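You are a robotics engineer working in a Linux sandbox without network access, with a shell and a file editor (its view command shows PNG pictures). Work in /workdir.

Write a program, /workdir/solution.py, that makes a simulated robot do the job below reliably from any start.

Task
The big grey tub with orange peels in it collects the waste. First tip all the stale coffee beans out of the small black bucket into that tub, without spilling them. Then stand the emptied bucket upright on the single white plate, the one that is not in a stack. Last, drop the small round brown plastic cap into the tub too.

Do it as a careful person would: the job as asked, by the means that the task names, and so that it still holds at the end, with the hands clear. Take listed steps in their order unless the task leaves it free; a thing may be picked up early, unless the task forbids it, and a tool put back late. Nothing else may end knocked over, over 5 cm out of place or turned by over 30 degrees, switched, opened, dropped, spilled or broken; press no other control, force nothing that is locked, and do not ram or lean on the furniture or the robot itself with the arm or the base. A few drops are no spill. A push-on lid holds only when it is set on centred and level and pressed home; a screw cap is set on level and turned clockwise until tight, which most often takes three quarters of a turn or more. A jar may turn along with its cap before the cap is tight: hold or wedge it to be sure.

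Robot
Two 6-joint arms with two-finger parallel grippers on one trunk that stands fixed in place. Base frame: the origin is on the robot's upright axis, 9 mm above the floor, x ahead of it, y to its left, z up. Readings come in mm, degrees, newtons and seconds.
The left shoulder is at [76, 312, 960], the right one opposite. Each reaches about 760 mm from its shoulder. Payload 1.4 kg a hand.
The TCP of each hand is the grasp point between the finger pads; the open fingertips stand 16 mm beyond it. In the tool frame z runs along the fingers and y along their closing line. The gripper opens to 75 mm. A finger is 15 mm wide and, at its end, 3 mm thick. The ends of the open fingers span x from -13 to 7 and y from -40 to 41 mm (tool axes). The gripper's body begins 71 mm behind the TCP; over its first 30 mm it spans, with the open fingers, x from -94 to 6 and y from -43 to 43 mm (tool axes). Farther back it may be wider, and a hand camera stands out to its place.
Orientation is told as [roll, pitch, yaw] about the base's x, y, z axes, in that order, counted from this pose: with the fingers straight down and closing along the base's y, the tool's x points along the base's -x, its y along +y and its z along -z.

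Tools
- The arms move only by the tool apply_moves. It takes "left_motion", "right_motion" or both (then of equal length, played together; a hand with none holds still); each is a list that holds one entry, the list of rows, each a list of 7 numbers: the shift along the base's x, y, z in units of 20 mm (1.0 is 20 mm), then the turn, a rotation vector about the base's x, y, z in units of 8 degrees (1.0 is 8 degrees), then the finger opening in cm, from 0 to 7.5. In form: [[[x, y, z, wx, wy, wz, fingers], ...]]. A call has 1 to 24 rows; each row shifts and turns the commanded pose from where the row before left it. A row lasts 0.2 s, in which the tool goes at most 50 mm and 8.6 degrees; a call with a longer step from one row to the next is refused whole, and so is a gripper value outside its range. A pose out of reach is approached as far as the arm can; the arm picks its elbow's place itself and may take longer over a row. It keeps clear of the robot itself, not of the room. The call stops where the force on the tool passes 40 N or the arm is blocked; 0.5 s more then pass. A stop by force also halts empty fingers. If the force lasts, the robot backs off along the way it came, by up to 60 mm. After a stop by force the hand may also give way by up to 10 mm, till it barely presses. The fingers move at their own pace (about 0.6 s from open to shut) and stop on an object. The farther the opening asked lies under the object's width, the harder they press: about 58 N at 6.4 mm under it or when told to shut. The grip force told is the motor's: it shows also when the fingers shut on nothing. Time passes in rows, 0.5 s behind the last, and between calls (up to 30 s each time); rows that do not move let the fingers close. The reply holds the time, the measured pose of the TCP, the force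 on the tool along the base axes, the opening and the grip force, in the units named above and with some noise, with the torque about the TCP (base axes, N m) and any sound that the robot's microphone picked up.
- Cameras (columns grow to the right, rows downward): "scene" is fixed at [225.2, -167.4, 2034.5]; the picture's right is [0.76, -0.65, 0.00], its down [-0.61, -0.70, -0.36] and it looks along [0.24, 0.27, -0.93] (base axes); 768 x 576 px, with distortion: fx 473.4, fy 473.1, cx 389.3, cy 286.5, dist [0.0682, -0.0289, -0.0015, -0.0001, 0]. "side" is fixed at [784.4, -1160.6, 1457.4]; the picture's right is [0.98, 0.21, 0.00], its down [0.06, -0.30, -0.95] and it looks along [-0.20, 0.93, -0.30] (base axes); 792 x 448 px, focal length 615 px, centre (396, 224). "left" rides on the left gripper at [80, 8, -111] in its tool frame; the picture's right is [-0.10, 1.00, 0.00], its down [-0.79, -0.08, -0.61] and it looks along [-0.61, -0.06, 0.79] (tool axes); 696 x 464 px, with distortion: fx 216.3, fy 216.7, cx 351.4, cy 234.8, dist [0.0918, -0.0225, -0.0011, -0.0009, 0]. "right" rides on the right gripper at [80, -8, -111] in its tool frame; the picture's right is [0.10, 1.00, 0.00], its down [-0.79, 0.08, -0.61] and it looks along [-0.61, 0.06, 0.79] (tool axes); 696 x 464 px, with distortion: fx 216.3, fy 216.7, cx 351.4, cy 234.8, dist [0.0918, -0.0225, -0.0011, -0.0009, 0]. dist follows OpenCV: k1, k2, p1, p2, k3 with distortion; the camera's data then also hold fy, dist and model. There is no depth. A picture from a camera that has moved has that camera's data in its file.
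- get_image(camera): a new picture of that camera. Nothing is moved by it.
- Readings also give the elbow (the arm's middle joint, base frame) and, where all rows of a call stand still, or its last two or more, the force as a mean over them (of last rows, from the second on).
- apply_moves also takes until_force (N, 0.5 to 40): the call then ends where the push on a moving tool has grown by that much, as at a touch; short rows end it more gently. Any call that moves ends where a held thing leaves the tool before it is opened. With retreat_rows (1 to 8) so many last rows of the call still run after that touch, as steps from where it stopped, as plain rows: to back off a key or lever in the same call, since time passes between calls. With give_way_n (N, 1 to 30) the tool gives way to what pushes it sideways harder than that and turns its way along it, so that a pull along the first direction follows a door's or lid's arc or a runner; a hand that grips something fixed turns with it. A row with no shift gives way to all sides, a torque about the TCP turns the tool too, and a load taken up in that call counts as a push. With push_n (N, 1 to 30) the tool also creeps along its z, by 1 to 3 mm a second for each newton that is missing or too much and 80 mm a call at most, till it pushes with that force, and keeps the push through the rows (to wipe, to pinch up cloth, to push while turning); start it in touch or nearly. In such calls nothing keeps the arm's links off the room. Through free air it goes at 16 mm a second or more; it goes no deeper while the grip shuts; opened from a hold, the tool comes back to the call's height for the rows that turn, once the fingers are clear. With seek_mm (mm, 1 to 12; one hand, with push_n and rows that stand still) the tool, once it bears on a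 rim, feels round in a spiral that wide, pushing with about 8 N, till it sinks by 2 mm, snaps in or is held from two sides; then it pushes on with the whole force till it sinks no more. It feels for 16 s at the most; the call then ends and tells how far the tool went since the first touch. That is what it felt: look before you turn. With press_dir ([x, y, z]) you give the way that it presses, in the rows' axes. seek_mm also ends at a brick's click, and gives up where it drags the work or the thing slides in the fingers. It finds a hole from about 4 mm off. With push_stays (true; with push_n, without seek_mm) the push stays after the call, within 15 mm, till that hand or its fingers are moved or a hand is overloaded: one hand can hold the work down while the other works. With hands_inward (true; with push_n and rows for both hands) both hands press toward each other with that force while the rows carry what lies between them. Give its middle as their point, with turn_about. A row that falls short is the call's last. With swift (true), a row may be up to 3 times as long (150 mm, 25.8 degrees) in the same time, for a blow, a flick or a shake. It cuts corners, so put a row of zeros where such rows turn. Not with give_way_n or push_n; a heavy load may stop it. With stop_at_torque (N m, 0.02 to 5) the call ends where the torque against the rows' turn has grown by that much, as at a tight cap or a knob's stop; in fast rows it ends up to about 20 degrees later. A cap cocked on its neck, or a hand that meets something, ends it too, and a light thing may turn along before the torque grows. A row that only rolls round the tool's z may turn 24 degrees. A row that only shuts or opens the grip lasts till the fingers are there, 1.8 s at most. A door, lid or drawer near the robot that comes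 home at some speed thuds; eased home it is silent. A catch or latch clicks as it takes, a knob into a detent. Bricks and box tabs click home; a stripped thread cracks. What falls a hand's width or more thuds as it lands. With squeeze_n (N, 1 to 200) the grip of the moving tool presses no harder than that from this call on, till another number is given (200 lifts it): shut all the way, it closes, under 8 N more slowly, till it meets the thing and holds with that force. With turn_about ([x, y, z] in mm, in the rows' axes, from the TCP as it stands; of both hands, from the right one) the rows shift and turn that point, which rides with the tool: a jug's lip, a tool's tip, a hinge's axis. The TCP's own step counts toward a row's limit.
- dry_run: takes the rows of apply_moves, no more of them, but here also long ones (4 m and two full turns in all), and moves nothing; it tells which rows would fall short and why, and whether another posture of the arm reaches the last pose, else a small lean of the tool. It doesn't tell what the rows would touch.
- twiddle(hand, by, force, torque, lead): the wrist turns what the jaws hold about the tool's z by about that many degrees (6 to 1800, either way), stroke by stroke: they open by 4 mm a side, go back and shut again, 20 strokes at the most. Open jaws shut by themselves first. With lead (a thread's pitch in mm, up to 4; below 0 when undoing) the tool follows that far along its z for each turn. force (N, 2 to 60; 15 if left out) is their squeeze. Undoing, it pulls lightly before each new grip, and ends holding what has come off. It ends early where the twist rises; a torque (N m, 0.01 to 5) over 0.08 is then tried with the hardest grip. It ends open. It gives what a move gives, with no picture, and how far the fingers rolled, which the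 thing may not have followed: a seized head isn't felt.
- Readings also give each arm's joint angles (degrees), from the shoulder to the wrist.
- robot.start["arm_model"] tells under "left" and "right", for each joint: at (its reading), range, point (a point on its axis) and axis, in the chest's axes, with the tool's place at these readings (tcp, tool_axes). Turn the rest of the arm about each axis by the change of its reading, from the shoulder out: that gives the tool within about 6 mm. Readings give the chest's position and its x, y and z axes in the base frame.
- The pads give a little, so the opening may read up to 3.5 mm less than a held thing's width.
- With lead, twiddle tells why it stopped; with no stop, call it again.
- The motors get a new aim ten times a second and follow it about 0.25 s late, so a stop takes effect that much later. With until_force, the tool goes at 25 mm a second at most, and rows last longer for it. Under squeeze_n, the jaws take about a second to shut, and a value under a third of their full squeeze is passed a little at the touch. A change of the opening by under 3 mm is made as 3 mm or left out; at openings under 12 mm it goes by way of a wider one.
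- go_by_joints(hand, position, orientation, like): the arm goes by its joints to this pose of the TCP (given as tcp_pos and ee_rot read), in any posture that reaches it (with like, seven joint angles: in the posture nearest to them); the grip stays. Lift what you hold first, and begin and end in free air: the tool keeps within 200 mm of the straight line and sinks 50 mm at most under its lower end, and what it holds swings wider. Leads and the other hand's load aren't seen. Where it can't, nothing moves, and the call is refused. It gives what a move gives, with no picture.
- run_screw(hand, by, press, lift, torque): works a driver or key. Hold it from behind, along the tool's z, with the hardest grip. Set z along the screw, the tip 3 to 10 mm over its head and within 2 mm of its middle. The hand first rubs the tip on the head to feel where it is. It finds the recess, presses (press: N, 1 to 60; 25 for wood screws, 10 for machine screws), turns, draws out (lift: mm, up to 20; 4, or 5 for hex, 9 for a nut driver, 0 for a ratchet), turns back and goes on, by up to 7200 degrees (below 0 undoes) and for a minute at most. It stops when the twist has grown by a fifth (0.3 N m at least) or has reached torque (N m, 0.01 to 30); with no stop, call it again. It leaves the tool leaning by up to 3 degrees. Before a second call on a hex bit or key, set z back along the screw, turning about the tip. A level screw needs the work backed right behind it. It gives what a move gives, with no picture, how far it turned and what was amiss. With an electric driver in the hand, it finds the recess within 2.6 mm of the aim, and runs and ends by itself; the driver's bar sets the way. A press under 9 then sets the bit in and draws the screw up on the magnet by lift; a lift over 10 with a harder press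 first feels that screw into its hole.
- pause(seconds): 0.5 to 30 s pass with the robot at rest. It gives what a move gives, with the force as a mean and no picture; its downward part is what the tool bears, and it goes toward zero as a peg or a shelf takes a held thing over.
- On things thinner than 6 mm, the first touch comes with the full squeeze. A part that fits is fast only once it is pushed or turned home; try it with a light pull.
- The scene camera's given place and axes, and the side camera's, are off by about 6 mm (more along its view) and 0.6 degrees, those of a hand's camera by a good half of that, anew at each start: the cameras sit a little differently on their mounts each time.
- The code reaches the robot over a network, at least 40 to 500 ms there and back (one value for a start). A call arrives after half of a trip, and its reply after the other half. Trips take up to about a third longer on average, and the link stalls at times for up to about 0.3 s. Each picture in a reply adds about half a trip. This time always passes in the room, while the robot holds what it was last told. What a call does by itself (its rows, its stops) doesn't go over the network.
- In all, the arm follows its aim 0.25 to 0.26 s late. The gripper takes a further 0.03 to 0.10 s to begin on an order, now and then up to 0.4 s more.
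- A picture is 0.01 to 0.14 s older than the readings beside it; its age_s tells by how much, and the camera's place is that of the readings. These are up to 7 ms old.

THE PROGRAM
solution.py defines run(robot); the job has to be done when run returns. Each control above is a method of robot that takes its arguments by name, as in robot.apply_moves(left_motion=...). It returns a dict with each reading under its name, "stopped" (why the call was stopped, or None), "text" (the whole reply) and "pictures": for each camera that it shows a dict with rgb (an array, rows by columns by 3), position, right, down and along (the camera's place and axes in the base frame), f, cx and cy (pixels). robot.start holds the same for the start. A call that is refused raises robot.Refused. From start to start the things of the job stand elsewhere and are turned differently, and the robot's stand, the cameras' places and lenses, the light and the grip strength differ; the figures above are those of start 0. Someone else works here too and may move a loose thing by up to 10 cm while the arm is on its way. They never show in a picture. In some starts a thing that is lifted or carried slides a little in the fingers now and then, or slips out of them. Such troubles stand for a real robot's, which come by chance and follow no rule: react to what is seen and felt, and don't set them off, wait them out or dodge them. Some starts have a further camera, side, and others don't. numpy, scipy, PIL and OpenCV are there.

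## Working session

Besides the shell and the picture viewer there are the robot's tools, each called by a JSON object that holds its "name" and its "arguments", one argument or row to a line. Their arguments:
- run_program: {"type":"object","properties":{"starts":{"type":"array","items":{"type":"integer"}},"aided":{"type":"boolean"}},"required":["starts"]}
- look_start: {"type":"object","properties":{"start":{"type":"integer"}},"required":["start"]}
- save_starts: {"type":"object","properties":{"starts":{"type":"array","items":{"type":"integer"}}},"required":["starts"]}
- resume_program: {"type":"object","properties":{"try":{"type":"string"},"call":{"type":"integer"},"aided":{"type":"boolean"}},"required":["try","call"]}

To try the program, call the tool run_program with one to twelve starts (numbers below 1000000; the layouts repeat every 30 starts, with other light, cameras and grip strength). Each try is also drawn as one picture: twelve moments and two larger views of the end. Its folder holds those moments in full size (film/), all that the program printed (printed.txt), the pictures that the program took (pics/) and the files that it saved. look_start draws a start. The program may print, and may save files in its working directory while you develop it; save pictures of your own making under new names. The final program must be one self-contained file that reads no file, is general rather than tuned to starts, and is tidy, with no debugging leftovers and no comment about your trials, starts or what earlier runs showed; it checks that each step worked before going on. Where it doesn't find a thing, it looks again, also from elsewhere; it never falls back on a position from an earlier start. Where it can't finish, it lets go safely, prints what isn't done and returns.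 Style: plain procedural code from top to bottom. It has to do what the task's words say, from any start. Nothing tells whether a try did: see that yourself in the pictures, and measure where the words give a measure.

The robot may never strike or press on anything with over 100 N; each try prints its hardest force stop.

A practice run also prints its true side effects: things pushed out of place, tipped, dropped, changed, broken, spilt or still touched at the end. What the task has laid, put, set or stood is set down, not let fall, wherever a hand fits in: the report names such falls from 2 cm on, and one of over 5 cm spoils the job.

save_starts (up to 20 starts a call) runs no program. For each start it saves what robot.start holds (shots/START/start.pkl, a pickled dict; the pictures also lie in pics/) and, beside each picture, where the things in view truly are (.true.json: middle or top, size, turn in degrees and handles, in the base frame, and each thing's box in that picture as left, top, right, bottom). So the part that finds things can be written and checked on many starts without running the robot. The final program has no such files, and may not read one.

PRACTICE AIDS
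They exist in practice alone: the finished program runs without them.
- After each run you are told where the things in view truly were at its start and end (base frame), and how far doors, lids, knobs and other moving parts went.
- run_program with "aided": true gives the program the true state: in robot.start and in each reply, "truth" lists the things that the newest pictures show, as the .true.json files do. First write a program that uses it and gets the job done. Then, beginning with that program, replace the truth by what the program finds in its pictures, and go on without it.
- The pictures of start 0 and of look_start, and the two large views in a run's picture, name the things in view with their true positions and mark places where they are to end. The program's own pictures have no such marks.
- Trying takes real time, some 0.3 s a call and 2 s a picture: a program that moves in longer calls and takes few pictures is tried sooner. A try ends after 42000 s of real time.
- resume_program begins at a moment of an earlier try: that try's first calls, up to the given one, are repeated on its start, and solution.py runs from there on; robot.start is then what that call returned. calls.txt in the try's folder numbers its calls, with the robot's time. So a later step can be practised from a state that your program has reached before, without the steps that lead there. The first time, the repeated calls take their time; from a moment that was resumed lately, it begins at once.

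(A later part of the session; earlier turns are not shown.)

```bash
cd /workdir && ls && wc -l src/*.py && cat runs/030_start8/log.txt | head -150
```

```text
build.py
crop.py
dbg1.py
e1.py
e2.py
e3.py
e4.py
e5.py
e6.py
e7.py
ed.py
exp1.py
exp2.py
exp3.py
fits.py
inside.py
kin0.py
lib0.py
mont.py
ortho.py
pics
runs
sheet.py
shots
solution.py
solution_v25.py
solution_v26.py
solution_v28.py
src
src_bak2
src_bak3
src_bak4
start0
stray.py
summ.py
t_b2.py
t_b3.py
t_b4.py
t_cap.py
t_capfar.py
t_capfar2.py
t_drop.py
t_far.py
t_fit.py
t_in.py
t_look.py
t_look2.py
t_moved.py
t_ov.py
t_plan.py
t_plate.py
t_prof.py
t_scene.py
t_side.py
t_start.py
tab.py
util.py
v
   88 src/a_head.py
  167 src/b_scene.py
   80 src/c_hand.py
  216 src/d_plan.py
  230 src/e_move.py
  317 src/f_job.py
   40 src/z_dev.py
 1138 total
  mv 2.1 left [ 296.7  246.7 1019. ] err [-1.3  1.  -1. ] [0.1 0.3 0.1] F [-4.0, 0.4, -3.2] w 43.9 [11  4 92 85 90 11]
  mv 7.0 left [ 240.3  511.9 1158.1] err [ 0.3 -2.6 -1.9] [-0.1  0.1 -0.2] F [0.3, -2.4, -3.3] w 43.9 [-50 -21  90  64  90   0]
  mv 9.2 right [ 303.  -302.1 1018.6] err [-2.  -1.7 -1.4] [ 0.   0.3 -0.1] F [1.3, 0.9, -1.3] w 43.9 [-1  4 92 84 90  0]
  mv 13.6 right [ 240.2 -511.1 1159.5] err [ 0.2  3.4 -0.5] [0.  0.3 0.2] F [0.5, 1.0, -3.1] w 43.9 [-49 -21  89  64  91   0]
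  pic scene ([616.0, -82.0, 930.0], 0, [871.0, 989.0]) ([490.0, -103.0, 880.0], 0, [871.0, 889.0])
found tub {'rim': array([ 686.,  260., 1040.]), 'yaw': np.float64(-3.0)} [('tub', 0.66)]
found bucket [622. -74. 998.] [('tub', 0.66), ('bucket', 0.8)]
found plate [ 582. -350.  902.] [('bucket', 0.8), ('plate', 0.86)]
found cap [496.  -98.  892.6] [('plate', 0.86), ('cap', 0.28)]
specks 1296.0
plan left (np.float64(-48.64298801355734), 63)
  mv 24.8 left [ 524.3  -63.  1114.3] err [-3.8  2.7  3.9] [-0.4  0.1  0.4] F [-9.7, 6.8, -6.0] w 43.9 [35 31 54 32 78 -6]
  pic left ([616.0, -82.0, 930.0], 0, [871.0, 989.0]) ([490.0, -103.0, 880.0], 0, [871.0, 889.0])
fit 1 bucket left [620.4 -82.  985.6] moved [ -1.6  -8.  -12.4] tilt [ 1.8 -1.9] match 0.59
  mv 28.4 left [ 566.3 -112.7 1033.1] err [3.5 2.4 0.1] [ 0.2  0.2 -0.4] F [-11.6, 8.4, -2.4] w 43.9 [37 47 46 24 79 -6]
  pic left ([616.0, -82.0, 930.0], 0, [871.0, 989.0]) ([490.0, -103.0, 880.0], 0, [871.0, 889.0])
fit 2 bucket left [621.5 -84.1 988. ] moved [ 1.1 -2.1  2.4] tilt [ 1.8 -0.5] match 0.70
  mv 31.1 left [ 581.3 -137.4 1001.2] err [ 0.9 -1.5  3.8] [-0.2 -0.5 -0.3] F [8.0, -6.2, 3.7] w 43.9 [38 56 39 22 80 -5]
  pic left ([616.0, -82.0, 930.0], 0, [871.0, 989.0]) ([490.0, -103.0, 880.0], 0, [871.0, 889.0])
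fit 3 bucket left [618.9 -84.7 989.7] moved [-2.6 -0.6  1.8] tilt [ 1.7 -0.7] match 0.46
fit 4 bucket left [618.8 -84.7 989.8] moved [-2.7 -0.6  1.8] tilt [ 1.5 -0.7] match 0.47
fit 5 bucket left [618.8 -84.7 989.8] moved [-2.7 -0.6  1.8] tilt [ 1.8 -0.7] match 0.47
  mv 34.1 left [ 578.8 -137.7  979.8] err [  1.   -1.2 -12.3] [0.5 0.5 0.3] F [-1.1, 2.1, -1.3] w 43.9 [38 55 44 19 81 -5]
  mv 35.1 left [ 578.2 -136.8  985.2] err [ 0.4 -0.3 -6.9] [0.5 0.6 0.2] F [-2.9, 1.7, -2.7] w 43.9 [38 55 43 20 81 -5]
   ease [ 0.4 -0.3  8.1]
   ease [ 0.2 -0.4  9.2]
   ease [ 0.3 -0.4  6.5]
   ease [-0.7 -0.1  0.7]
  pic scene ([616.0, -82.0, 930.0], 0, [871.0, 989.0]) ([490.0, -103.0, 880.0], 0, [871.0, 889.0])
again [622. -74. 998.] [622. -74. 998.] ('bucket', 0.7643883228302002) [ -3.1 -10.7  -8.3]
  fingers left 0 12.6 60.1 [ 576.8 -136.4  976.3]
  mv 41.6 left [ 572.8 -134.6  979.9] err [ -4.    1.8 -22.1] [1.6 2.6 0.1] F [8.1, -5.8, -1.9] w 12.6 [38 53 48 17 81 -4]
  mv 43.0 left [ 575.7 -137.3  998.4] err [-1.1 -0.9 -3.6] [ 0.2  0.8 -0.1] F [-2.0, 1.0, -4.8] w 12.6 [38 52 47 16 80 -4]
  pic left ([618.0, -91.0, 952.0], 2, [890.0, 1014.0]) ([490.0, -103.0, 880.0], 0, [871.0, 889.0])
fit 6 bucket left [ 620.2  -92.4 1014.1] moved [ 2.6 -7.2  3.2] tilt [-1.   1.1] match 0.60
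hold left [-13.1  62.9 -10.7] up [-89.  -1. -45.] depth 28.4 w 12.6
  mv 46.9 left [ 577.3 -138.  1183.8] err [ 8.5 -6.5  0.2] [0.3 0.  0.4] F [3.5, -2.3, -2.6] w 11.5 [38 44 40  7 79  0]
  pic left ([632.0, -112.0, 1141.0], 29, [1041.0, 1241.0]) ([490.0, -103.0, 880.0], 0, [871.0, 889.0])
fit 7 bucket left [ 619.9  -89.4 1194.8] moved [ 2.4 -1.  -1.9] tilt [-17.6  20. ] match 0.62
hold left [-11.3  64.   -8.3] up [-87.  -0. -49.] depth 26.8 w 11.5
  pic scene ([632.0, -112.0, 1141.0], 29, [1041.0, 1241.0]) ([490.0, -103.0, 880.0], 0, [871.0, 889.0])
found tub {'rim': array([ 686.,  260., 1040.]), 'yaw': np.float64(-3.0)} [('fit', 0.62), ('tub', 0.66)]
  mv 55.7 left [ 659.9  192.8 1237.3] err [-3.8  3.  19.7] [ 2.4 -1.7  1.7] F [-2.0, -0.1, -2.8] w 11.5 [ 12  32  42  24 103  28]
  pic left ([665.0, 231.0, 1173.0], 33, [1077.0, 1270.0]) ([490.0, -103.0, 880.0], 0, [871.0, 889.0])
fit 8 bucket left [ 647.   255.1 1221.2] moved [-0.8  0.   0.3] tilt [-22.2  20.8] match 0.68
hold left [-11.4  64.   -9.1] up [-87.  -1. -50.] depth 27.1 w 11.5
  mv 60.4 left [ 668.   209.7 1201.9] err [ 2.1 -1.3 -3.4] [1.3 0.8 0.7] F [4.5, -1.0, 0.5] w 10.8 [ 11  31  48  26 112  59]
  mv 64.0 left [ 733.2  234.8 1179.2] err [-3.6 -0.8 -3.7] [0.8 1.6 1.5] F [-11.6, 1.9, -6.6] w 10.8 [ 10  43  42  16 122  88]
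  mv 66.8 left [ 729.9  255.4 1168.8] err [ 10.6   1.4 -12. ] [0.9 1.5 1.2] F [6.6, -1.4, 1.5] w 10.8 [ 10  39  66 -13 129 102]
  mv 69.4 left [ 692.1  261.6 1214.5] err [-5.5  1.3 31.7] [-0.5 -3.6  0.6] F [-0.6, 1.2, 0.7] w 10.8 [ 13  38  75 -46 140 103]
  mv 71.6 left [ 681.2  267.5 1224.5] err [ 2.2  1.5 -4.9] [0.6 0.8 0.5] F [0.3, 0.2, -1.2] w 10.4 [ 14  46  67 -59 150 103]
tilt 136.78204348000915
  mv 81.8 left [ 657.4  191.8 1219.2] err [-7.1  2.   1.9] [-3.1  2.3 -0. ] F [-6.9, 1.6, -5.6] w 9.7 [10 31 44 27 99 33]
  mv 82.8 left [ 664.   188.3 1215.5] err [-0.5 -1.5 -1.8] [-0.3  0.2 -0.7] F [3.8, 0.4, 1.8] w 9.7 [11 31 47 22 99 30]
  pic left ([683.0, 230.0, 1153.0], 42, [1057.0, 1248.0]) ([490.0, -103.0, 880.0], 0, [871.0, 889.0])
fit 9 bucket left [ 655.5  249.7 1194. ] moved [ 2.4 -0.6 -3. ] tilt [-32.   20.1] match 0.70
hold left [-9.  64.7 -6.2] up [-72.  -1. -69.] depth 25.5 w 9.7
  pic scene ([683.0, 230.0, 1153.0], 42, [1057.0, 1248.0]) ([490.0, -103.0, 880.0], 0, [871.0, 889.0])
found plate [ 582. -350.  902.] [('fit', 0.7), ('plate', 0.86)]
found cap [496.  -98.  892.6] [('plate', 0.86), ('cap', 0.28)]
  mv 91.8 left [ 537.8 -112.4 1077.2] err [0.3 3.9 4.6] [-1.2  0.8 -0.9] F [0.2, 0.6, -1.2] w 9.4 [37 40 50 25 75 -4]
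  mv 93.8 left [ 535.8 -117.2 1030.1] err [-1.7 -0.9  4. ] [-0.2 -0.4 -0.1] F [-11.6, 9.3, -5.3] w 9.4 [39 44 50 28 78 -6]
  mv 95.5 left [ 535.2 -114.1 1003.2] err [-0.4 -0.1 -0.1] [-0.1  0.1 -0.2] F [-13.3, 11.0, -5.8] w 9.4 [39 51 40 38 79 -6]
  mv 97.1 left [ 537.5 -115.   986.8] err [ 1.9 -1.  -2.5] [0.3 0.3 0.1] F [-4.7, 1.9, -1.8] w 9.4 [39 50 44 34 79 -6]
   down 1 [ 2.1 -2.9  7.9] [5.6, -5.2, 3.2] ([592.0, -82.0, 938.0], 11, [861.0, 1014.0])
   down 2 [ 2.  -2.3  7.7] [6.2, -4.7, 3.8] ([592.0, -82.0, 938.0], 11, [860.0, 1015.0])
   down 3 [ 2.  -1.4  7.5] [5.4, -5.3, 3.2] ([592.0, -82.0, 938.0], 12, [860.0, 1017.0])
   down 4 [ 2.1 -1.5  7.5] [7.8, -6.1, 5.4] ([593.0, -82.0, 939.0], 13, [859.0, 1018.0])
   down 5 [ 1.7 -1.5  7.1] [5.0, -3.5, 4.0] ([593.0, -82.0, 939.0], 13, [859.0, 1019.0])
  fingers left 34 34.2 0.0 [ 528.2 -107.2  986.2]
  mv 108.5 left [ 481.9  -50.3 1119.8] err [ 7.2 -9.2 -1.4] [-0.4 -1.3  0. ] F [-2.3, 1.4, -4.8] w 34.2 [37 34 42 53 78 -8]
  mv 115.4 left [ 236.8  515.1 1167.9] err [-3.2  0.6  7.9] [ 0.6 -0.1 -0.2] F [2.1, -1.8, -4.3] w 34.2 [-51 -21  87  65  90  -1]
  pic scene ([588.0, -92.0, 930.0], 0, [871.0, 989.0]) ([490.0, -103.0, 880.0], 0, [871.0, 889.0])
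found tub {'rim': array([ 686.,  260., 1040.]), 'yaw': np.float64(-3.0)} [('cap', 0.28), ('tub', 0.66)]
found bucket [594. -84. 998.] [('tub', 0.66), ('bucket', 0.77)]
found plate [ 582. -350.  902.] [('bucket', 0.77), ('plate', 0.85)]
found cap [496.  -98.  892.6] [('plate', 0.85), ('cap', 0.27)]
specks 10600.0
onplate None [ 582. -350.  902.]
plan right (np.float64(7.023055496811249), 45)
  mv 124.3 right [ 523.7 -160.6 1116.6] err [ 0.7 -2.4  5. ] [ 0.3 -0.9  0.5] F [-7.5, -3.1, -6.7] w 43.9 [19 22 56 57 98  8]
  pic right ([588.0, -92.0, 930.0], 0, [871.0, 989.0]) ([490.0, -103.0, 880.0], 0, [871.0, 889.0])
fit 10 bucket right [594.6 -94.1 986. ] moved [  0.6 -10.1 -12. ] tilt [-0.8  0.3] match 0.75
  mv 127.8 right [ 576.4 -159.3 1037.5] err [-1.9  2.3  3. ] [-0.1  0.2 -0.6] F [-0.2, 0.0, 2.8] w 43.9 [17 30 62 44 98  8]
  pic right ([584.0, -147.0, 930.0], 0, [871.0, 989.0]) ([490.0, -103.0, 880.0], 0, [871.0, 889.0])
fit 11 bucket right [ 591.3 -147.6  985.8] moved [ -3.3 -53.5  -0.2] tilt [-1.8 -0.4] match 0.65
Setback: the bucket is no longer where it was
  mv 130.7 right [ 545.6 -165.8 1083.4] err [  5.2  -2.4 -14.4] [-0.3  1.   0.2] F [-5.7, -2.9, -5.5] w 43.9 [17 26 57 54 98  8]
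  mv 135.7 right [ 237.6 -513.5 1167. ] err [-2.4  1.   7. ] [-0.2 -0.2 -0.4] F [-1.1, 3.2, -5.0] w 43.9 [-50 -21  87  65  90   0]
  pic scene ([584.0, -147.0, 930.0], 0, [871.0, 989.0]) ([490.0, -103.0, 880.0], 0, [871.0, 889.0])
found tub {'rim': array([ 686.,  260., 1040.]), 'yaw': np.float64(-3.0)} [('fit', 0.65), ('tub', 0.66)]
found bucket [ 592. -142.  998.] [('tub', 0.66), ('bucket', 0.79)]
found plate [ 582. -350.  902.] [('bucket', 0.79), ('plate', 0.85)]
found cap [496.  -98.  892.6] [('plate', 0.85), ('cap', 0.26)]
specks 10552.0
onplate None [ 582. -350.  902.]
plan right (np.float64(-0.38675758700981255), 45)
  mv 144.5 right [ 505.7 -227.6 1098.6] err [-3.7 -1.1 -0.8] [ 0.3 -0.1  0.7] F [-6.6, -2.8, -6.1] w 43.9 [11 12 73 50 98  8]
  pic right ([584.0, -147.0, 930.0], 0, [871.0, 989.0]) ([490.0, -103.0, 880.0], 0, [871.0, 889.0])
fit 12 bucket right [ 592.4 -149.7  984.8] moved [ 3.2 12.3 -1. ] tilt [-1.1  0.7] match 0.72
  mv 147.8 right [ 568.1 -214.2 1035.6] err [0.6 0.3 2.3] [-0.1  0.  -0.2] F [-5.2, -1.2, -1.8] w 43.9 [12 24 71 40 99  9]
  pic right ([584.0, -147.0, 930.0], 0, [871.0, 989.0]) ([490.0, -103.0, 880.0], 0, [871.0, 889.0])
fit 13 bucket right [ 590.9 -147.6  986.3] moved [-1.5  2.1  1.5] tilt [-1.   0.3] match 0.69
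  mv 150.7 right [ 593.5 -210.4 1004.1] err [2.5 2.2 7.2] [ 0.1 -1.  -0.3] F [-0.1, -0.2, 2.5] w 43.9 [12 29 72 34 99  9]
  pic right ([584.0, -147.0, 930.0], 0, [871.0, 989.0]) ([490.0, -103.0, 880.0], 0, [871.0, 889.0])
fit 14 bucket right [ 590.  -148.   986.7] moved [-0.9 -0.5  0.3] tilt [-0.2  0.2] match 0.67
  mv 152.9 right [ 588.9 -212.3  984.1] err [-1.2  0.7 -6.1] [-0.3  0.4  0.1] F [3.3, 1.3, 2.7] w 43.9 [11 29 75 31 98  8]
   ease [-1.2  0.7  8.9]
   ease [-0.1  0.5  7.6]
   ease [-0.5  0.2  4.6]
   ease [-0.2 -0.4  1.5]
  pic scene ([584.0, -147.0, 930.0], 0, [871.0, 989.0]) ([490.0, -103.0, 880.0], 0, [871.0, 889.0])
again [ 592. -140.  998.] [ 592. -142.  998.] ('bucket', 0.8143818378448486) [ -2.   -6.  -11.3]
  fingers right 0 8.3 60.0 [ 589.8 -213.7  974.8]
  mv 159.6 right [ 587.5 -214.7  991.9] err [-2.3 -1.  -7.1] [-0.2  1.  -0. ] F [-0.7, 0.0, -1.2] w 8.3 [11 30 72 35 98  8]
  pic right ([586.0, -149.0, 948.0], 1, [887.0, 1009.0]) ([490.0, -103.0, 880.0], 0, [871.0, 889.0])
fit 15 bucket right [ 592.3 -152.  1005.5] moved [ 4.3 -3.   2. ] tilt [ 0.8 -0.4] match 0.64
hold right [-13.   62.6  -7.3] up [-70.  -2. -72.] depth 28.9 w 8.3
  mv 164.9 right [ 554.1 -415.  1022. ] err [ 0.6 -1.8 -8.9] [ 0.3  1.8 -0.2] F [-6.0, 1.1, -6.3] w 8.3 [-11  24  73  40  98   7]
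  mv 165.9 right [ 554.5 -413.3 1020. ] err [ 1.  -0.1 -0.9] [-0.   0.   0.2] F [9.6, -2.0, 3.4] w 8.3 [-11  22  77  37  98   6]
  pic right ([577.0, -354.0, 975.0], 1, [915.0, 1035.0]) ([490.0, -103.0, 880.0], 0, [871.0, 889.0])
fit 16 bucket right [ 580.5 -357.1 1033.3] moved [-0.4 -1.   0.3] tilt [-0.4 -0.3] match 0.76
hold right [-13.1  61.5  -7.5] up [-70.  -3. -72.] depth 28.5 w 8.3
  pic scene ([577.0, -354.0, 975.0], 1, [915.0, 1035.0]) ([490.0, -103.0, 880.0], 0, [871.0, 889.0])
hover rim [ 582.5 -351.1 1044.6] [ 582.  -346.  1044.6] ('bucket', 0.7853851318359375)
found plate [ 582. -350.  902.] [('bucket', 0.79), ('plate', 0.69)]
  mv 169.2 right [ 550.5 -414.5 1007.6] err [-0.5  1.5  1.5] [0.2 0.1 0.3] F [7.3, -1.5, 2.4] w 7.6 [-11  22  81  34  98   6]
  mv 170.8 right [ 550.9 -415.6  992.2] err [-0.1  0.4  0.1] [ 0.  -0.3  0. ] F [7.0, -0.2, 0.4] w 7.6 [-11  22  85  30  99   6]
   down 0 [-0.3  0.4  5.8] [7.7, -1.3, 0.8] ([576.0, -358.0, 941.0], 3, [879.0, 1004.0])
   down 1 [0.6 0.6 5.4] [5.9, -1.1, 2.0] ([578.0, -358.0, 942.0], 3, [878.0, 1005.0])
   down 2 [2.3 0.1 5.3] [5.4, -0.4, 2.8] ([580.0, -358.0, 942.0], 4, [877.0, 1006.0])
  fingers right 34 34.6 0.2 [ 552.9 -416.1  987.8]
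  mv 179.3 right [ 476.7 -386.3 1128.9] err [ 2.8 -1.5  6.1] [-0.3 -0.8 -0. ] F [-2.6, 1.3, -6.5] w 34.6 [ -8   8  72  55 100   8]
  mv 182.9 right [ 235.3 -511.1 1164.8] err [-4.7  3.4  4.8] [-0.1 -0.3 -0.6] F [0.0, 2.2, -2.4] w 34.6 [-50 -22  88  65  90   0]
  pic scene ([582.0, -361.0, 939.0], 0, [880.0, 998.0]) ([490.0, -103.0, 880.0], 0, [871.0, 889.0])
found tub {'rim': array([ 686.,  260., 1040.]), 'yaw': np.float64(-3.0)} [('plate', 0.69), ('tub', 0.66)]
found bucket None [('tub', 0.66), ('bucket', 0.55)]
found plate [ 584. -350.  902.] [('bucket', 0.55), ('plate', 0.63)]
found cap [496.  -98.  892.6] [('plate', 0.63), ('cap', 0.28)]
  pic scene ([582.0, -361.0, 939.0], 0, [880.0, 998.0]) ([490.0, -103.0, 880.0], 0, [871.0, 889.0])
found bucket None [('cap', 0.28), ('bucket', 0.57)]
  mv 191.9 left [ 379.6  154.3 1162.1] err [2.4 2.2 2.1] [-0.2 -0.6  0.5] F [-3.9, 1.2, -6.2] w 34.2 [ 22  -1  69  70  81 -10]
  pic left ([582.0, -361.0, 939.0], 0, [880.0, 998.0]) ([490.0, -103.0, 880.0], 0, [871.0, 889.0])
  pic left ([582.0, -361.0, 939.0], 0, [880.0, 998.0]) ([490.0, -103.0, 880.0], 0, [871.0, 889.0])
fit 17 bucket left [ 596.2 -379.5  970.1] moved [ 14.2 -29.5 -35.9] tilt [ 2.7 -0.7] match 0.68
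  mv 198.0 left [ 240.2  510.1 1156.5] err [ 0.2 -4.4 -3.5] [-0.1  0.3 -0.7] F [0.8, -0.8, -0.6] w 34.2 [-49 -22  90  64  90   0]
specks 10600.0
onplate [ 590. -354. 1006.] [ 584. -350.  902.]
Test place [ 561.  -163.   892.6]
cap plan right [ 490.8 -110.7  886.7] [ 31.3  13.8 -94. ]
```

```bash
cd /workdir && cat src/a_head.py src/d_plan.py
```

```text
"""Tip the beans from the bucket into the tub, stand the bucket on the plate, drop the cap into the tub.

The left arm pours and drops the cap; the right arm stands the bucket on the plate. The bucket is
wider than the gripper, so a hand pinches the wall of its collar. Lengths are in mm, angles in degrees.
"""
from contextlib import suppress
from itertools import product
from types import SimpleNamespace

import cv2
import numpy as np
from scipy.spatial.transform import Rotation

UP = np.array([0.0, 0.0, 1.0])
FINGERS_DOWN = np.diag([-1.0, 1.0, -1.0])
ARM_BASE = {"left": np.array([60.0, 300.0, 960.0]), "right": np.array([60.0, -300.0, 960.0])}
UPPER_ARM, FOREARM = 264.0, 252.3

# The worktop's nominal height only seeds the search; each hand measures it with its own camera.
WORKTOP = 880.0
BUCKET_RADIUS, BUCKET_HEIGHT = 71.0, 118.0
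TUB_HALF, TUB_HEIGHT = np.array([230.0, 180.0]), 160.0
PLATE_HALF, PLATE_HEIGHT, PLATE_FLOOR = np.array([98.0, 93.0]), 22.0, 8.0
CAP_RADIUS, CAP_HEIGHT = 19.5, 18.0

# Round things: each wall from (radius, height) to (radius, height), and the radii of the top's edges.
BUCKET = {"walls": (((71.0, -2.0), (70.6, -39.3)), ((58.5, -40.0), (44.0, -117.0))), "top": (70.2, 65.3)}
CAP = {"walls": (((18.8, -1.0), (18.8, -17.5)),), "top": (18.3,)}

ATTEMPTS_PER_STEP = 6
OPEN_FOR_WALL, OPEN_FOR_CAP = 44.0, 68.0
# How far the middle of the gripped cap's top lies ahead of the TCP.
CAP_AHEAD = 4.0
# Headings of a hand at the bucket, counted from the arm's line to it, the best first.
SWINGS = (-15, -25, -5, -35, 5, -45, 15)
# Wrist pitch, yaw and roll that swing the bucket under the hand till its mouth faces down.
TIPPING = ((-10, 10, -30), (-15, 20, -60), (-10, 30, -88), (0, 38, -103), (18, 50, -104), (36, 60, -104))


class Trouble(Exception):
    """A step that cannot be carried out."""


# ---------------------------------------------------------------- geometry

def turn(axes, degrees):
    return Rotation.from_euler(axes, degrees, degrees=True).as_matrix()


def spin(vector):
    return Rotation.from_rotvec(vector, degrees=True).as_matrix()


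def unit(v):
    return v / (np.linalg.norm(v, axis=-1, keepdims=True) + 1e-9)


def apart(a, b):
    """Distance as seen from above."""
    return np.linalg.norm(np.asarray(a)[..., :2] - np.asarray(b)[..., :2], axis=-1)


def bearing(v):
    return np.degrees(np.arctan2(v[1], v[0]))


def tilt_of(axes):
    return np.degrees(np.arccos(np.clip(axes[2, 2], -1, 1)))


def ring(count):
    """Unit vectors round a level circle."""
    angle = np.arange(count) * 2 * np.pi / count
    return np.stack([np.cos(angle), np.sin(angle), np.zeros(count)], axis=1)


def project(picture, points):
    """Pixels at which a camera sees these points."""
    rel = np.asarray(points, float) - picture["position"]
    depth = np.maximum(rel @ picture["along"], 1.0)
    x, y = rel @ picture["right"] / depth, rel @ picture["down"] / depth
    k1, k2, p1, p2, _ = picture.get("dist", np.zeros(5))
    r2 = np.minimum(x * x + y * y, 4.0)
    gain = 1 + k1 * r2 + k2 * r2 * r2
    u = x * gain + 2 * p1 * x * y + p2 * (r2 + 2 * x * x)
    v = y * gain + 2 * p2 * x * y + p1 * (r2 + 2 * y * y)
    return np.stack([picture["cx"] + picture["f"] * u,
                     picture["cy"] + picture.get("fy", picture["f"]) * v], axis=-1)


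# ---------------------------------------------------------------- planning
# A pose is the TCP's place and a matrix whose columns are the tool's axes.

def leaning(heading, lean):
    """Tool axes with the fingers raised by lean from straight down toward a heading."""
    return turn("z", heading) @ turn("y", -lean) @ FINGERS_DOWN


def wrist_axes(azimuth, pitch, yaw, roll):
    return leaning(azimuth, 90 + pitch) @ turn("x", -yaw) @ turn("z", roll)


def posture(hand, tcp, axes):
    """The arm's azimuth, the places of its first wrist joint and its elbow, and whether the joints allow this pose."""
    wrist = tcp - axes @ [44, 0, 166] - ARM_BASE[hand]
    azimuth = bearing(wrist)
    forward, sideways, upward = axes[:, 2] @ turn("z", azimuth)
    pitch, yaw = bearing([forward, upward]), np.degrees(np.arcsin(sideways))
    roll = bearing(axes[:, 0] @ wrist_axes(azimuth, pitch, yaw, 0))
    joint = np.array([np.hypot(*wrist[:2]) - 20, wrist[2]]) - 74 * unit(np.array([forward, upward]))
    span = np.linalg.norm(joint)
    corner = np.degrees(np.arccos(np.clip((FOREARM ** 2 + span ** 2 - UPPER_ARM ** 2) / (2 * FOREARM * span), -1, 1)))
    slope = bearing(joint) - corner
    allowed = 150 < span < 511 and abs(slope - 13.8 - pitch) < 80 and abs(yaw) < 75 and abs(roll) < 106
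    forearm = [joint[0] + 20, 0, joint[1]] - np.outer([0, FOREARM], turn("y", -slope)[:, 0])
    return azimuth, ARM_BASE[hand] + forearm @ turn("z", azimuth).T, allowed


def reachable(hand, poses):
    """Whether the arm can take these poses, with the command raised to make up for its sag."""
    return all(posture(hand, tcp + 20 * UP, axes)[2] for tcp, axes in poses)


def hand_balls(hand, tcp, axes, opening):
    """Middles and radii of balls that cover the camera, the wrist, the fingers and the end of the forearm."""
    balls = [(80, 0, -111, 22), (35, 0, -111, 14), (-44, 0, -125, 33), (-44, 0, -166, 36)]
    for x, y, z, radius in ((0, 1, 10, 5), (-10, 3, -20, 12), (-10, 8, -62, 17), (-78, 8, -65, 17)):
        balls += [(x, side * (opening / 2 + y), z, radius) for side in (-1, 1)]
    balls = np.array(balls)
    return np.vstack([tcp + balls[:, :3] @ axes.T, posture(hand, tcp, axes)[1][0]]), np.append(balls[:, 3], 45)


def clearance(job, hand, poses, opening, bucket=None):
    """Least room that a hand on its way through these poses leaves to the tub's wall, the glasses and a bucket."""
    stations = [hand_balls(hand, tcp, axes, opening) for tcp, axes in poses]
    middles = np.concatenate([np.linspace(a[0], b[0], 5) for a, b in zip(stations, stations[1:])]) - job.shift[hand]
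    obstacles = [(np.abs(tub_gap(job.tub, middles) + 20) - 20, TUB_HEIGHT), (glass_gap(job, middles), 90)]
    if bucket is not None:
        obstacles.append((apart(middles, bucket) - BUCKET_RADIUS, BUCKET_HEIGHT + 10))
    gaps = [np.maximum(gap, middles[..., 2] - WORKTOP - height) for gap, height in obstacles]
    return np.min(gaps - stations[0][1])


def glass_gap(job, points):
    return apart(points[..., None, :], job.glasses[::4]).min(axis=-1, initial=1000.0)


def perch(hand, azimuth):
    """A drawn-in pose above all that stands on the worktop."""
    return ARM_BASE[hand] + turn("z", azimuth) @ [280, 0, 200], leaning(azimuth, 48)


def lookout(hand):
    """A high pose from which a hand's camera overlooks the worktop below the fingers."""
    azimuth, heading = (-25, -35) if hand == "left" else (20, 28)
    return ARM_BASE[hand] + turn("z", azimuth) @ [350, 0, 200], leaning(heading, 42)


def raised(pose, back, up):
    """The pose lifted and drawn back against its heading."""
    tcp, axes = pose
    return tcp + up * UP + back * unit(np.cross(UP, axes[:, 1])), axes


def wall_grip(rim, heading, lean, stance=np.eye(3)):
    """Pose that pinches the collar's right side, short of the ledge inside it and with the palm off the rim."""
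    sin, cos = np.sin(np.radians(lean)), np.cos(np.radians(lean))
    tip_depth = min(27.0, 71 * cos - 7)
    offset = [0.5 * tip_depth * sin / cos - 13, -65, 6 * sin + 16 * cos - tip_depth]
    return rim + stance @ turn("z", heading) @ offset, stance @ leaning(heading, lean)


def plan_wall_grip(job, hand, bucket):
    """Heading and least lean with which a hand gets at the bucket; None if there is none."""
    rim = bucket + job.shift[hand]
    leans = (54, 57, 60, 63, 66, 69, 72, 75) if hand == "left" else (45, 50, 54, 57, 60, 63, 66, 69, 72, 75)
    for room, lean, swing in product((22, 10, 0), leans, SWINGS):
        heading = bearing(rim - ARM_BASE[hand]) + swing
        grip = wall_grip(rim, heading, lean)
        way = [raised(grip, 80, 125), raised(grip, 25, 50), raised(grip, 0, 15), grip]
        if reachable(hand, way) and clearance(job, hand, way, OPEN_FOR_WALL) > room:
            return heading, lean
    return None


def bucket_points(pose, hold):
    """Points on the rim, the collar's lower edge and the foot of the held bucket."""
    (tcp, axes), (rim, bucket_axes) = pose, hold
    own = np.vstack([ring(24) * radius + height * UP for wall in BUCKET["walls"] for radius, height in wall])
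    return tcp + (rim + own @ bucket_axes.T) @ axes.T


def plan_standing(job, hand, place):
    """Pose in which the held bucket stands with its rim at this place, as upright as can be; None if there is none."""
    rim = place + job.shift[hand]
    sideways = [0, 1, 0]
    upright = Rotation.align_vectors([job.plumb[hand], sideways], [job.hold[1][:, 2], sideways],
                                     [1000, 1])[0].as_matrix()
    for tilt, room, swing in product((0, 4, 8, 12, 18), (22, 8), SWINGS):
        stance = turn("z", bearing(rim - ARM_BASE[hand]) + swing) @ turn("y", -tilt)
        pose = rim + BUCKET_HEIGHT * (stance[:, 2] - UP) - stance @ upright @ job.hold[0], stance @ upright
        way = [raised(pose, 80, 125), raised(pose, 25, 50), pose]
        if reachable(hand, way) and clearance(job, hand, way, OPEN_FOR_WALL) > room:
            return pose
    return None


def carried(hand, pose, hold, height):
    """The pose raised till the bucket's foot is at this height, tilted and drawn back as far as the reach asks."""
    tcp, axes = pose
    inward = unit((ARM_BASE[hand] - tcp) * [1, 1, 0])
    for give in range(0, 60, 3):
        tilted = spin(-min(give, 24) * unit(axes[:, 1] * [1, 1, 0])) @ axes
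        rise = height - bucket_points((tcp, tilted), hold)[:, 2].min()
        pose = tcp + rise * UP + 3 * max(give - 24, 0) * inward, tilted
        if reachable(hand, [raised(pose, 0, 10)]):
            break
    return pose


def places_between(origin, *others):
    """Places in the triangle between three things, and so surely on the worktop."""
    shares = np.array([s for s in product(np.arange(0, 0.9, 0.04), repeat=2) if sum(s) <= 1])
    return origin + shares @ (np.array(others) - origin) * [1, 1, 0]


def free_place(job, giver, taker):
    """A clear place on the worktop where one hand can stand the bucket, as near the next hand as need be."""
    places = places_between(job.bucket, job.plate, job.cap)
    clear = ((tub_gap(job.tub, places) > BUCKET_RADIUS + 30) & (glass_gap(job, places) > BUCKET_RADIUS + 35)
             & (apart(places, job.plate) > 168) & (apart(places, job.cap) > 86))
    cost = np.maximum(apart(places, ARM_BASE[taker]), 600) + 0.2 * apart(places, job.bucket)
    for place in places[clear][np.argsort(cost[clear])]:
        pose = plan_standing(job, giver, place)
        if pose is not None and tilt_of(pose[1] @ job.hold[1]) < 9:
            return place
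    return job.bucket


def tipping_pose(job, angles, beyond):
    """Pose with these wrist angles that keeps bucket and hand just above the rim, this far beyond the tub's middle."""
    rim = job.tub["rim"] + job.shift["left"]
    outward = unit((rim - ARM_BASE["left"]) * [1, 1, 0])
    azimuth = bearing(outward)
    for _ in range(12):
        axes = wrist_axes(azimuth, *angles)
        tcp = rim + beyond * outward - axes @ job.hold[0]
        azimuth = (azimuth + posture("left", tcp, axes)[0]) / 2
    middles, radii = hand_balls("left", tcp, axes, 30)
    lowest = min((middles[:, 2] - radii).min(), bucket_points((tcp, axes), job.hold)[:, 2].min() + 15)
    return tcp + (rim[2] + 30 - lowest) * UP, axes


def plan_tipping(job):
    """Poses of the left hand that empty the bucket. The beans fly toward the robot, so it aims beyond the middle."""
    poses = []
    for angles, extra in zip(TIPPING, (30, 10, 0, 0, 0, 0)):
        options = (raised(tipping_pose(job, angles, beyond), 0, extra) for beyond in range(30, -181, -15))
        poses.append(next((pose for pose in options if reachable("left", [pose])), None))
        if poses[-1] is None:
            raise Trouble("the tub is out of reach for tipping")
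    return poses


def plan_cap_way(job, hand, place, rooms=(22, 10, 0, -12)):
    """Poses from high above a place down to the grip round the cap there; None if there are none."""
    top = np.append(place[:2], WORKTOP + CAP_HEIGHT) + job.shift[hand]
    for room, lean, swing in product(rooms, range(20, 51, 5), sorted(range(45, -46, -15), key=abs)):
        heading = bearing(top - ARM_BASE[hand]) + swing
        grip = raised((top, leaning(heading, lean)), CAP_AHEAD, 0)
        way = [(raised(grip, 30, 215)[0], leaning(heading, lean + 18)), raised(grip, 20, 55), grip]
        if reachable(hand, way) and clearance(job, hand, way, OPEN_FOR_CAP, job.bucket) > room:
            return way
    return None


def plan_cap_rest(job):
    """The right hand's way to the nearest place at which the left hand has room to take the cap."""
    places = places_between(job.cap, job.plate, job.tub["rim"])
    places = places[(tub_gap(job.tub, places) > 70) & (apart(places, job.plate) > 140)
                    & (apart(places, ARM_BASE["left"]) < 635)]
    for room, place in product((25, 10), places[np.argsort(apart(places, job.cap))]):
        way = plan_cap_way(job, "left", place, [room]) and plan_cap_way(job, "right", place, [room])
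        if way:
            return way
    raise Trouble("there is no clear place for the cap")


def plan_drop(job, hand):
    """Poses from above the tub to where the cap is let go, deep inside so that it cannot bounce out."""
    rim = job.tub["rim"] + job.shift[hand]
    outward = unit((rim - ARM_BASE[hand]) * [1, 1, 0])
    for inside, height, short in product((110, 70), range(-85, 160, 15), sorted(range(-60, 200, 20), key=abs)):
        tcp = rim - short * outward + height * UP
        if tub_gap(job.tub, tcp - job.shift[hand]) > -inside:
            continue
        for lean in range(15, 86, 7):
            way = [(tcp + max(85 - height, 55) * UP, leaning(bearing(outward), max(lean + 12, 40))),
                   (tcp, leaning(bearing(outward), lean))]
            forearm = np.linspace(*posture(hand, *way[1])[1], 10) - job.shift[hand]
            above_rim = np.maximum(tub_gap(job.tub, forearm), forearm[:, 2] - job.tub["rim"][2]).min() > 65
            if above_rim and reachable(hand, way) and clearance(job, hand, way, OPEN_FOR_CAP) > 22:
                return way
    raise Trouble("the tub is out of reach for the cap")
```

```bash
cd /workdir && cat src/f_job.py
```

```text
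# ---------------------------------------------------------------- handling the bucket

def check_hold(job, hand, least_depth):
    depth = sight_hold(job, hand)
    if depth < least_depth:
        raise Trouble("the bucket has slid toward the fingertips")
    return depth


def approach_bucket(job, hand, heading, lean):
    """Bring the open fingers down astride the bucket's wall by the hand's camera; returns its rim and axes."""
    rim, axes = job.bucket + job.shift[hand], np.eye(3)
    job.opening[hand] = OPEN_FOR_WALL
    reach_out(job, hand, raised(wall_grip(rim, heading, lean), 80, 125))
    for spread, least_match, back, up, within in ((22, 0.42, 25, 60, 9), (10, 0.38, 0, 22, 8), (6, 0.33, 0, 15, 7)):
        expected = rim
        rim, axes = sight_bucket(job, hand, rim, axes, spread, 3.5, least_match)
        if apart(rim, expected) > 12 + 1.3 * spread:
            # Up to the size of the cameras' errors, the difference may be theirs.
            job.shift[hand] = np.clip(rim - job.bucket, -20, 20)
            raise Trouble("the bucket is no longer where it was")
        # A slight tilt is an error of this hand's readings; a greater one means that the bucket is propped up.
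        propped = tilt_of(axes) > 9
        grip = wall_grip(rim, heading, lean, axes if propped else np.eye(3))
        settle(job, hand, raised(grip, back, up), within, 15)
    ease_down(job, hand, grip)
    if not propped:
        job.plumb[hand] = axes[:, 2] @ turn("z", heading)
    return rim, axes


def pick_bucket(job, hand):
    """Pinch the bucket's wall and lift it a little; returns the depth of the pinch."""
    plan = plan_wall_grip(job, hand, job.bucket)
    if plan is None:
        raise Trouble(f"the {hand} hand does not get at the bucket")
    print("plan", hand, plan)  # DEV
    rim, axes = approach_bucket(job, hand, *plan)
    # Seen by both cameras, the standing bucket shows how this hand's readings are shifted against the scene.
    seen = find_bucket(take_picture(job, "scene"), WORKTOP, job.bucket)
    print("again", seen, job.bucket, LOG[-1], rim - job.bucket)  # DEV
    if seen is not None:
        job.bucket = min(job.bucket, seen, key=lambda place: apart(place, rim))
    job.shift[hand] = rim - job.bucket
    set_fingers(job, hand, 0, squeeze_n=200)
    if not 1.5 < width_of(job, hand) < 18:
        raise Trouble("the fingers do not shut cleanly on the bucket's wall")
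    tcp, tool = job.pickup = pose_of(job, hand)
    job.load[hand], job.hold = "bucket", ((rim - tcp) @ tool, tool.T @ axes)
    settle(job, hand, carried(hand, job.pickup, job.hold, rim[2] - BUCKET_HEIGHT + 25), 10, 8)
    return check_hold(job, hand, 12)


def standing_pose(job, hand, place):
    """Pose that stands the held bucket at a place. It can always go back the way it was picked up."""
    pose = plan_standing(job, hand, place)
    if pose is None and apart(place, job.bucket) > 1:
        raise Trouble(f"the {hand} hand does not reach the bucket's place")
    return pose or job.pickup


def hover(job, hand, place):
    """Carry the bucket at its present height to above a place, then down to just over it."""
    pose = standing_pose(job, hand, place)
    low = place[2] + job.shift[hand][2] - BUCKET_HEIGHT + 40
    high = max(bucket_points(pose_of(job, hand), job.hold)[:, 2].min(), low + 10)
    way = [carried(hand, pose, job.hold, height) for height in np.arange(high, low, -60)]
    move(job, hand, [carried(hand, pose_of(job, hand), job.hold, high)] + way, 18, 4)
    settle(job, hand, carried(hand, pose, job.hold, low), 6)


def stand_bucket(job, hand, place):
    """Set the hovering bucket down, let go and draw back. The soft arm slides it a little forward as it bears."""
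    touch_down(job, hand, raised(standing_pose(job, hand, place), 3, 0))
    set_fingers(job, hand, 34)
    job.load[hand], job.bucket = None, place
    pose = pose_of(job, hand)
    move(job, hand, [raised(pose, 22, 60), raised(pose, 85, 135)], 15)


def set_aside(job, hand, taker):
    """Stand the held bucket on the worktop, within reach of the hand that takes it next."""
    place = free_place(job, hand, taker)
    hover(job, hand, place)
    stand_bucket(job, hand, place)


def fetch_bucket(job, hand):
    """Pick up the bucket; where it stands too far off for a deep pinch, the other hand first brings it nearer."""
    other = "right" if hand == "left" else "left"
    lean, other_lean = ((plan_wall_grip(job, h, job.bucket) or (0, 90))[1] for h in (hand, other))
    if lean > 64 and other_lean < lean - 5:
        pick_bucket(job, other)
        set_aside(job, other, hand)
        park(job, other)
        survey(job)
    return pick_bucket(job, hand)


# ---------------------------------------------------------------- handling the cap

def check_cap_held(job, hand):
    if not 12 < width_of(job, hand) < 46:
        raise Trouble("the cap is not in the fingers")


def pick_cap(job, hand):
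    """Grip the cap gently and lift it above the tub's rim."""
    way = plan_cap_way(job, hand, job.cap)
    if way is None:
        raise Trouble(f"the {hand} hand does not get at the cap")
    print("cap plan", hand, way[2][0], way[2][1][:, 2] * 100)  # DEV
    job.opening[hand] = OPEN_FOR_CAP
    reach_out(job, hand, way[0])
    for spread, back, up in ((12, 20, 55), (6, 0, 30)):
        settle(job, hand, raised(way[2], back, up), 6, 20)
        top = raised(way[2], -CAP_AHEAD, 0)[0]
        miss = sight_cap(job, hand, top, spread) - top
        way = [(tcp + miss, axes) for tcp, axes in way]
    touch_down(job, hand, way[2])
    set_fingers(job, hand, 0, squeeze_n=20)
    check_cap_held(job, hand)
    job.load[hand], job.cap_way = "cap", way
    for pose in way[1::-1]:
        move(job, hand, [pose], 20)
        check_cap_held(job, hand)


def release_cap(job, hand):
    """Open the fingers, and shake them till they shut on nothing: the light cap can cling to a pad."""
    for _ in range(4):
        if width_of(job, hand) < 8:
            break
        set_fingers(job, hand, OPEN_FOR_CAP)
        shake(job, hand)
        job.reading = job.robot.pause(seconds=3)
        dev_reply(job, hand)  # DEV
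        set_fingers(job, hand, 0)
    else:
        raise Trouble("the cap does not leave the fingers")
    set_fingers(job, hand, OPEN_FOR_WALL)
    job.load[hand], job.cap_dropped = None, over_tub(job, hand, 0)


def lay_cap(job, hand, way):
    """Set the cap down on the worktop and lift the fingers off it."""
    move(job, hand, way[:2], 15)
    touch_down(job, hand, way[2])
    set_fingers(job, hand, OPEN_FOR_CAP)
    settle(job, hand, raised(pose_of(job, hand), 0, 35), 8)
    release_cap(job, hand)


def fetch_cap(job):
    """Pick up the cap with the left hand; where that has no room for it, the right hand first lays it clear."""
    if plan_cap_way(job, "left", job.cap, [0]) is None and plan_cap_way(job, "right", job.cap):
        way = plan_cap_rest(job)
        pick_cap(job, "right")
        lay_cap(job, "right", way)
        park(job, "right")
        look_again(job, ["cap"])
    pick_cap(job, "left")


# ---------------------------------------------------------------- the job

def tip_beans(job):
    """Empty the bucket over the tub and stand it where the right hand can take it."""
    least_depth = np.clip(fetch_bucket(job, "left") - 8, 12, 19)
    height = job.tub["rim"][2] + job.shift["left"][2] + 40
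    lifted = pose_of(job, "left")
    move(job, "left", [carried("left", lifted, job.hold, h) for h in (height - 110, height - 55, height)], 20, 4)
    check_hold(job, "left", least_depth)
    note_things(job, take_picture(job, "scene"), ["tub"])
    move(job, "left", plan_tipping(job)[:1], 20, 4)
    check_hold(job, "left", least_depth)
    upright, *tilted = plan_tipping(job)
    way_back = [upright]
    try:
        for pose in tilted:
            move(job, "left", [pose], 10, 2.5)
            way_back.insert(0, raised(pose, 0, 10))
        shake(job, "left")
        job.tipped = tilt_of(pose_of(job, "left")[1] @ job.hold[1]) > 120
        print("tilt", tilt_of(pose_of(job, "left")[1] @ job.hold[1]))  # DEV
    finally:
        move(job, "left", way_back, 20, 5)
    settle(job, "left", upright, 10, 20)
    sight_hold(job, "left")
    note_things(job, take_picture(job, "scene"), ["plate", "cap"])
    set_aside(job, "left", "right")


def bucket_to_plate(job):
    """Stand the bucket on the plate, once the scene camera shows it hovering over the plate's middle."""
    fetch_bucket(job, "right")
    place = np.append(job.plate[:2], WORKTOP + PLATE_FLOOR + BUCKET_HEIGHT)
    for _ in range(3):
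        hover(job, "right", place)
        sight_hold(job, "right")
        picture = take_picture(job, "scene")
        tcp, axes = pose_of(job, "right")
        rim = tcp + axes @ job.hold[0] - job.shift["right"]
        seen_rim = find_bucket(picture, rim[2] - BUCKET_HEIGHT, rim)
        print("hover rim", rim, seen_rim, LOG[-1])  # DEV
        if seen_rim is not None and apart(seen_rim, rim) < 45:
            job.shift["right"] += rim - seen_rim
        seen_plate = find_plate(picture, WORKTOP, job.plate, rim)
        dev_found(job, "plate", seen_plate)  # DEV
        if seen_plate is not None:
            job.plate, place[:2] = seen_plate, seen_plate[:2]
        if apart(place, rim) < 15:
            break
    stand_bucket(job, "right", place)


def drop_cap(job):
    """Carry the cap into the tub and let it go there."""
    fetch_cap(job)
    note_things(job, take_picture(job, "scene"), ["tub"])
    above, inside = plan_drop(job, "left")
    move(job, "left", [above], 22)
    move(job, "left", [inside], 14)
    release_cap(job, "left")
    take_picture(job, "left")  # DEV
    move(job, "left", [above])


def clear_hands(job):
    """Put down what is held, open both hands and take them out of the way."""
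    for hand in ARM_BASE:
        holding = width_of(job, hand) > 1.5
        if job.load[hand] == "bucket" and holding:
            set_aside(job, hand, hand)
        elif job.load[hand] == "cap" and holding and not over_tub(job, hand, 50):
            lay_cap(job, hand, job.cap_way)
        elif job.load[hand] == "cap":
            release_cap(job, hand)
        job.load[hand] = None
        if job.opening[hand] < 30:
            set_fingers(job, hand, np.clip(width_of(job, hand) + 25, OPEN_FOR_WALL, 75))
        park(job, hand)


def let_go(job, hand):
    """Last resort for a hand that is still loaded: lower it where it is till it bears, and open it."""
    with suppress(Trouble):
        send(job, hand, [np.append(-10 * UP, np.zeros(3))] * 24, until_force=20)
    with suppress(Trouble):
        set_fingers(job, hand, min(width_of(job, hand) + 30, 75))
        park(job, hand)


def steps_done(job):
    """How many of the three steps hold, as seen with the hands out of the way."""
    picture = survey(job)
    specks = speckled_area(picture, job.tub)
    print("specks", specks)  # DEV
    if job.bare_tub is None:
        job.bare_tub = specks
    job.beans_seen |= job.tipped and specks > job.bare_tub + 1500
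    if not job.beans_seen:
        return 0
    # The bucket may hide the plate that it stands on.
    if "plate" in job.unseen and apart(job.plate, job.bucket) > 35:
        look_again(job, ["plate"])
    on_plate = find_bucket(picture, WORKTOP + PLATE_FLOOR, job.plate)
    print("onplate", on_plate, job.plate)  # DEV
    if on_plate is None or apart(on_plate, job.plate) > (35 if job.cap_dropped else 18):
        return 1
    if "cap" in job.unseen and job.cap_dropped:
        return 3
    if "cap" in job.unseen:
        look_again(job, ["cap"])
    return 2


def take_stock(job):
    """Clear the hands and count the steps that hold; None if that fails time and again."""
    for _ in range(4):
        try:
            clear_hands(job)
            return steps_done(job)
        except Trouble as trouble:
            print("Setback:", trouble)
    return None


def run(robot):
    job = SimpleNamespace(
        robot=robot, reading=robot.start,
        # For each hand: the opening asked of it, what it holds, and its readings' shift and tilt against the scene.
        opening=dict.fromkeys(ARM_BASE, OPEN_FOR_WALL), load=dict.fromkeys(ARM_BASE),
        shift={hand: np.zeros(3) for hand in ARM_BASE}, plumb=dict.fromkeys(ARM_BASE, UP),
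        # How the bucket sits in the fingers, and the poses in which bucket and cap were picked up.
        hold=None, pickup=None, cap_way=None,
        # Where the things were last seen, and what has been achieved.
        tub=None, bucket=None, plate=None, cap=None, glasses=None, unseen=[],
        bare_tub=None, tipped=False, beans_seen=False, cap_dropped=False)
    steps = (tip_beans, bucket_to_plate, drop_cap)
    open_points = ("the beans are not in the tub", "the bucket is not on the plate", "the cap is not in the tub")
    done, attempts = 0, [0, 0, 0]
    while (stock := take_stock(job)) is not None:
        done = stock
        if done == len(steps) or attempts[done] == ATTEMPTS_PER_STEP:
            break
        attempts[done] += 1
        try:
            steps[done](job)
        except Trouble as trouble:
            print("Setback:", trouble)
    for hand in ARM_BASE:
        if job.load[hand]:
            let_go(job, hand)
    print("Not done: " + "; ".join(open_points[done:]) if done < len(steps) else "Done.")
```

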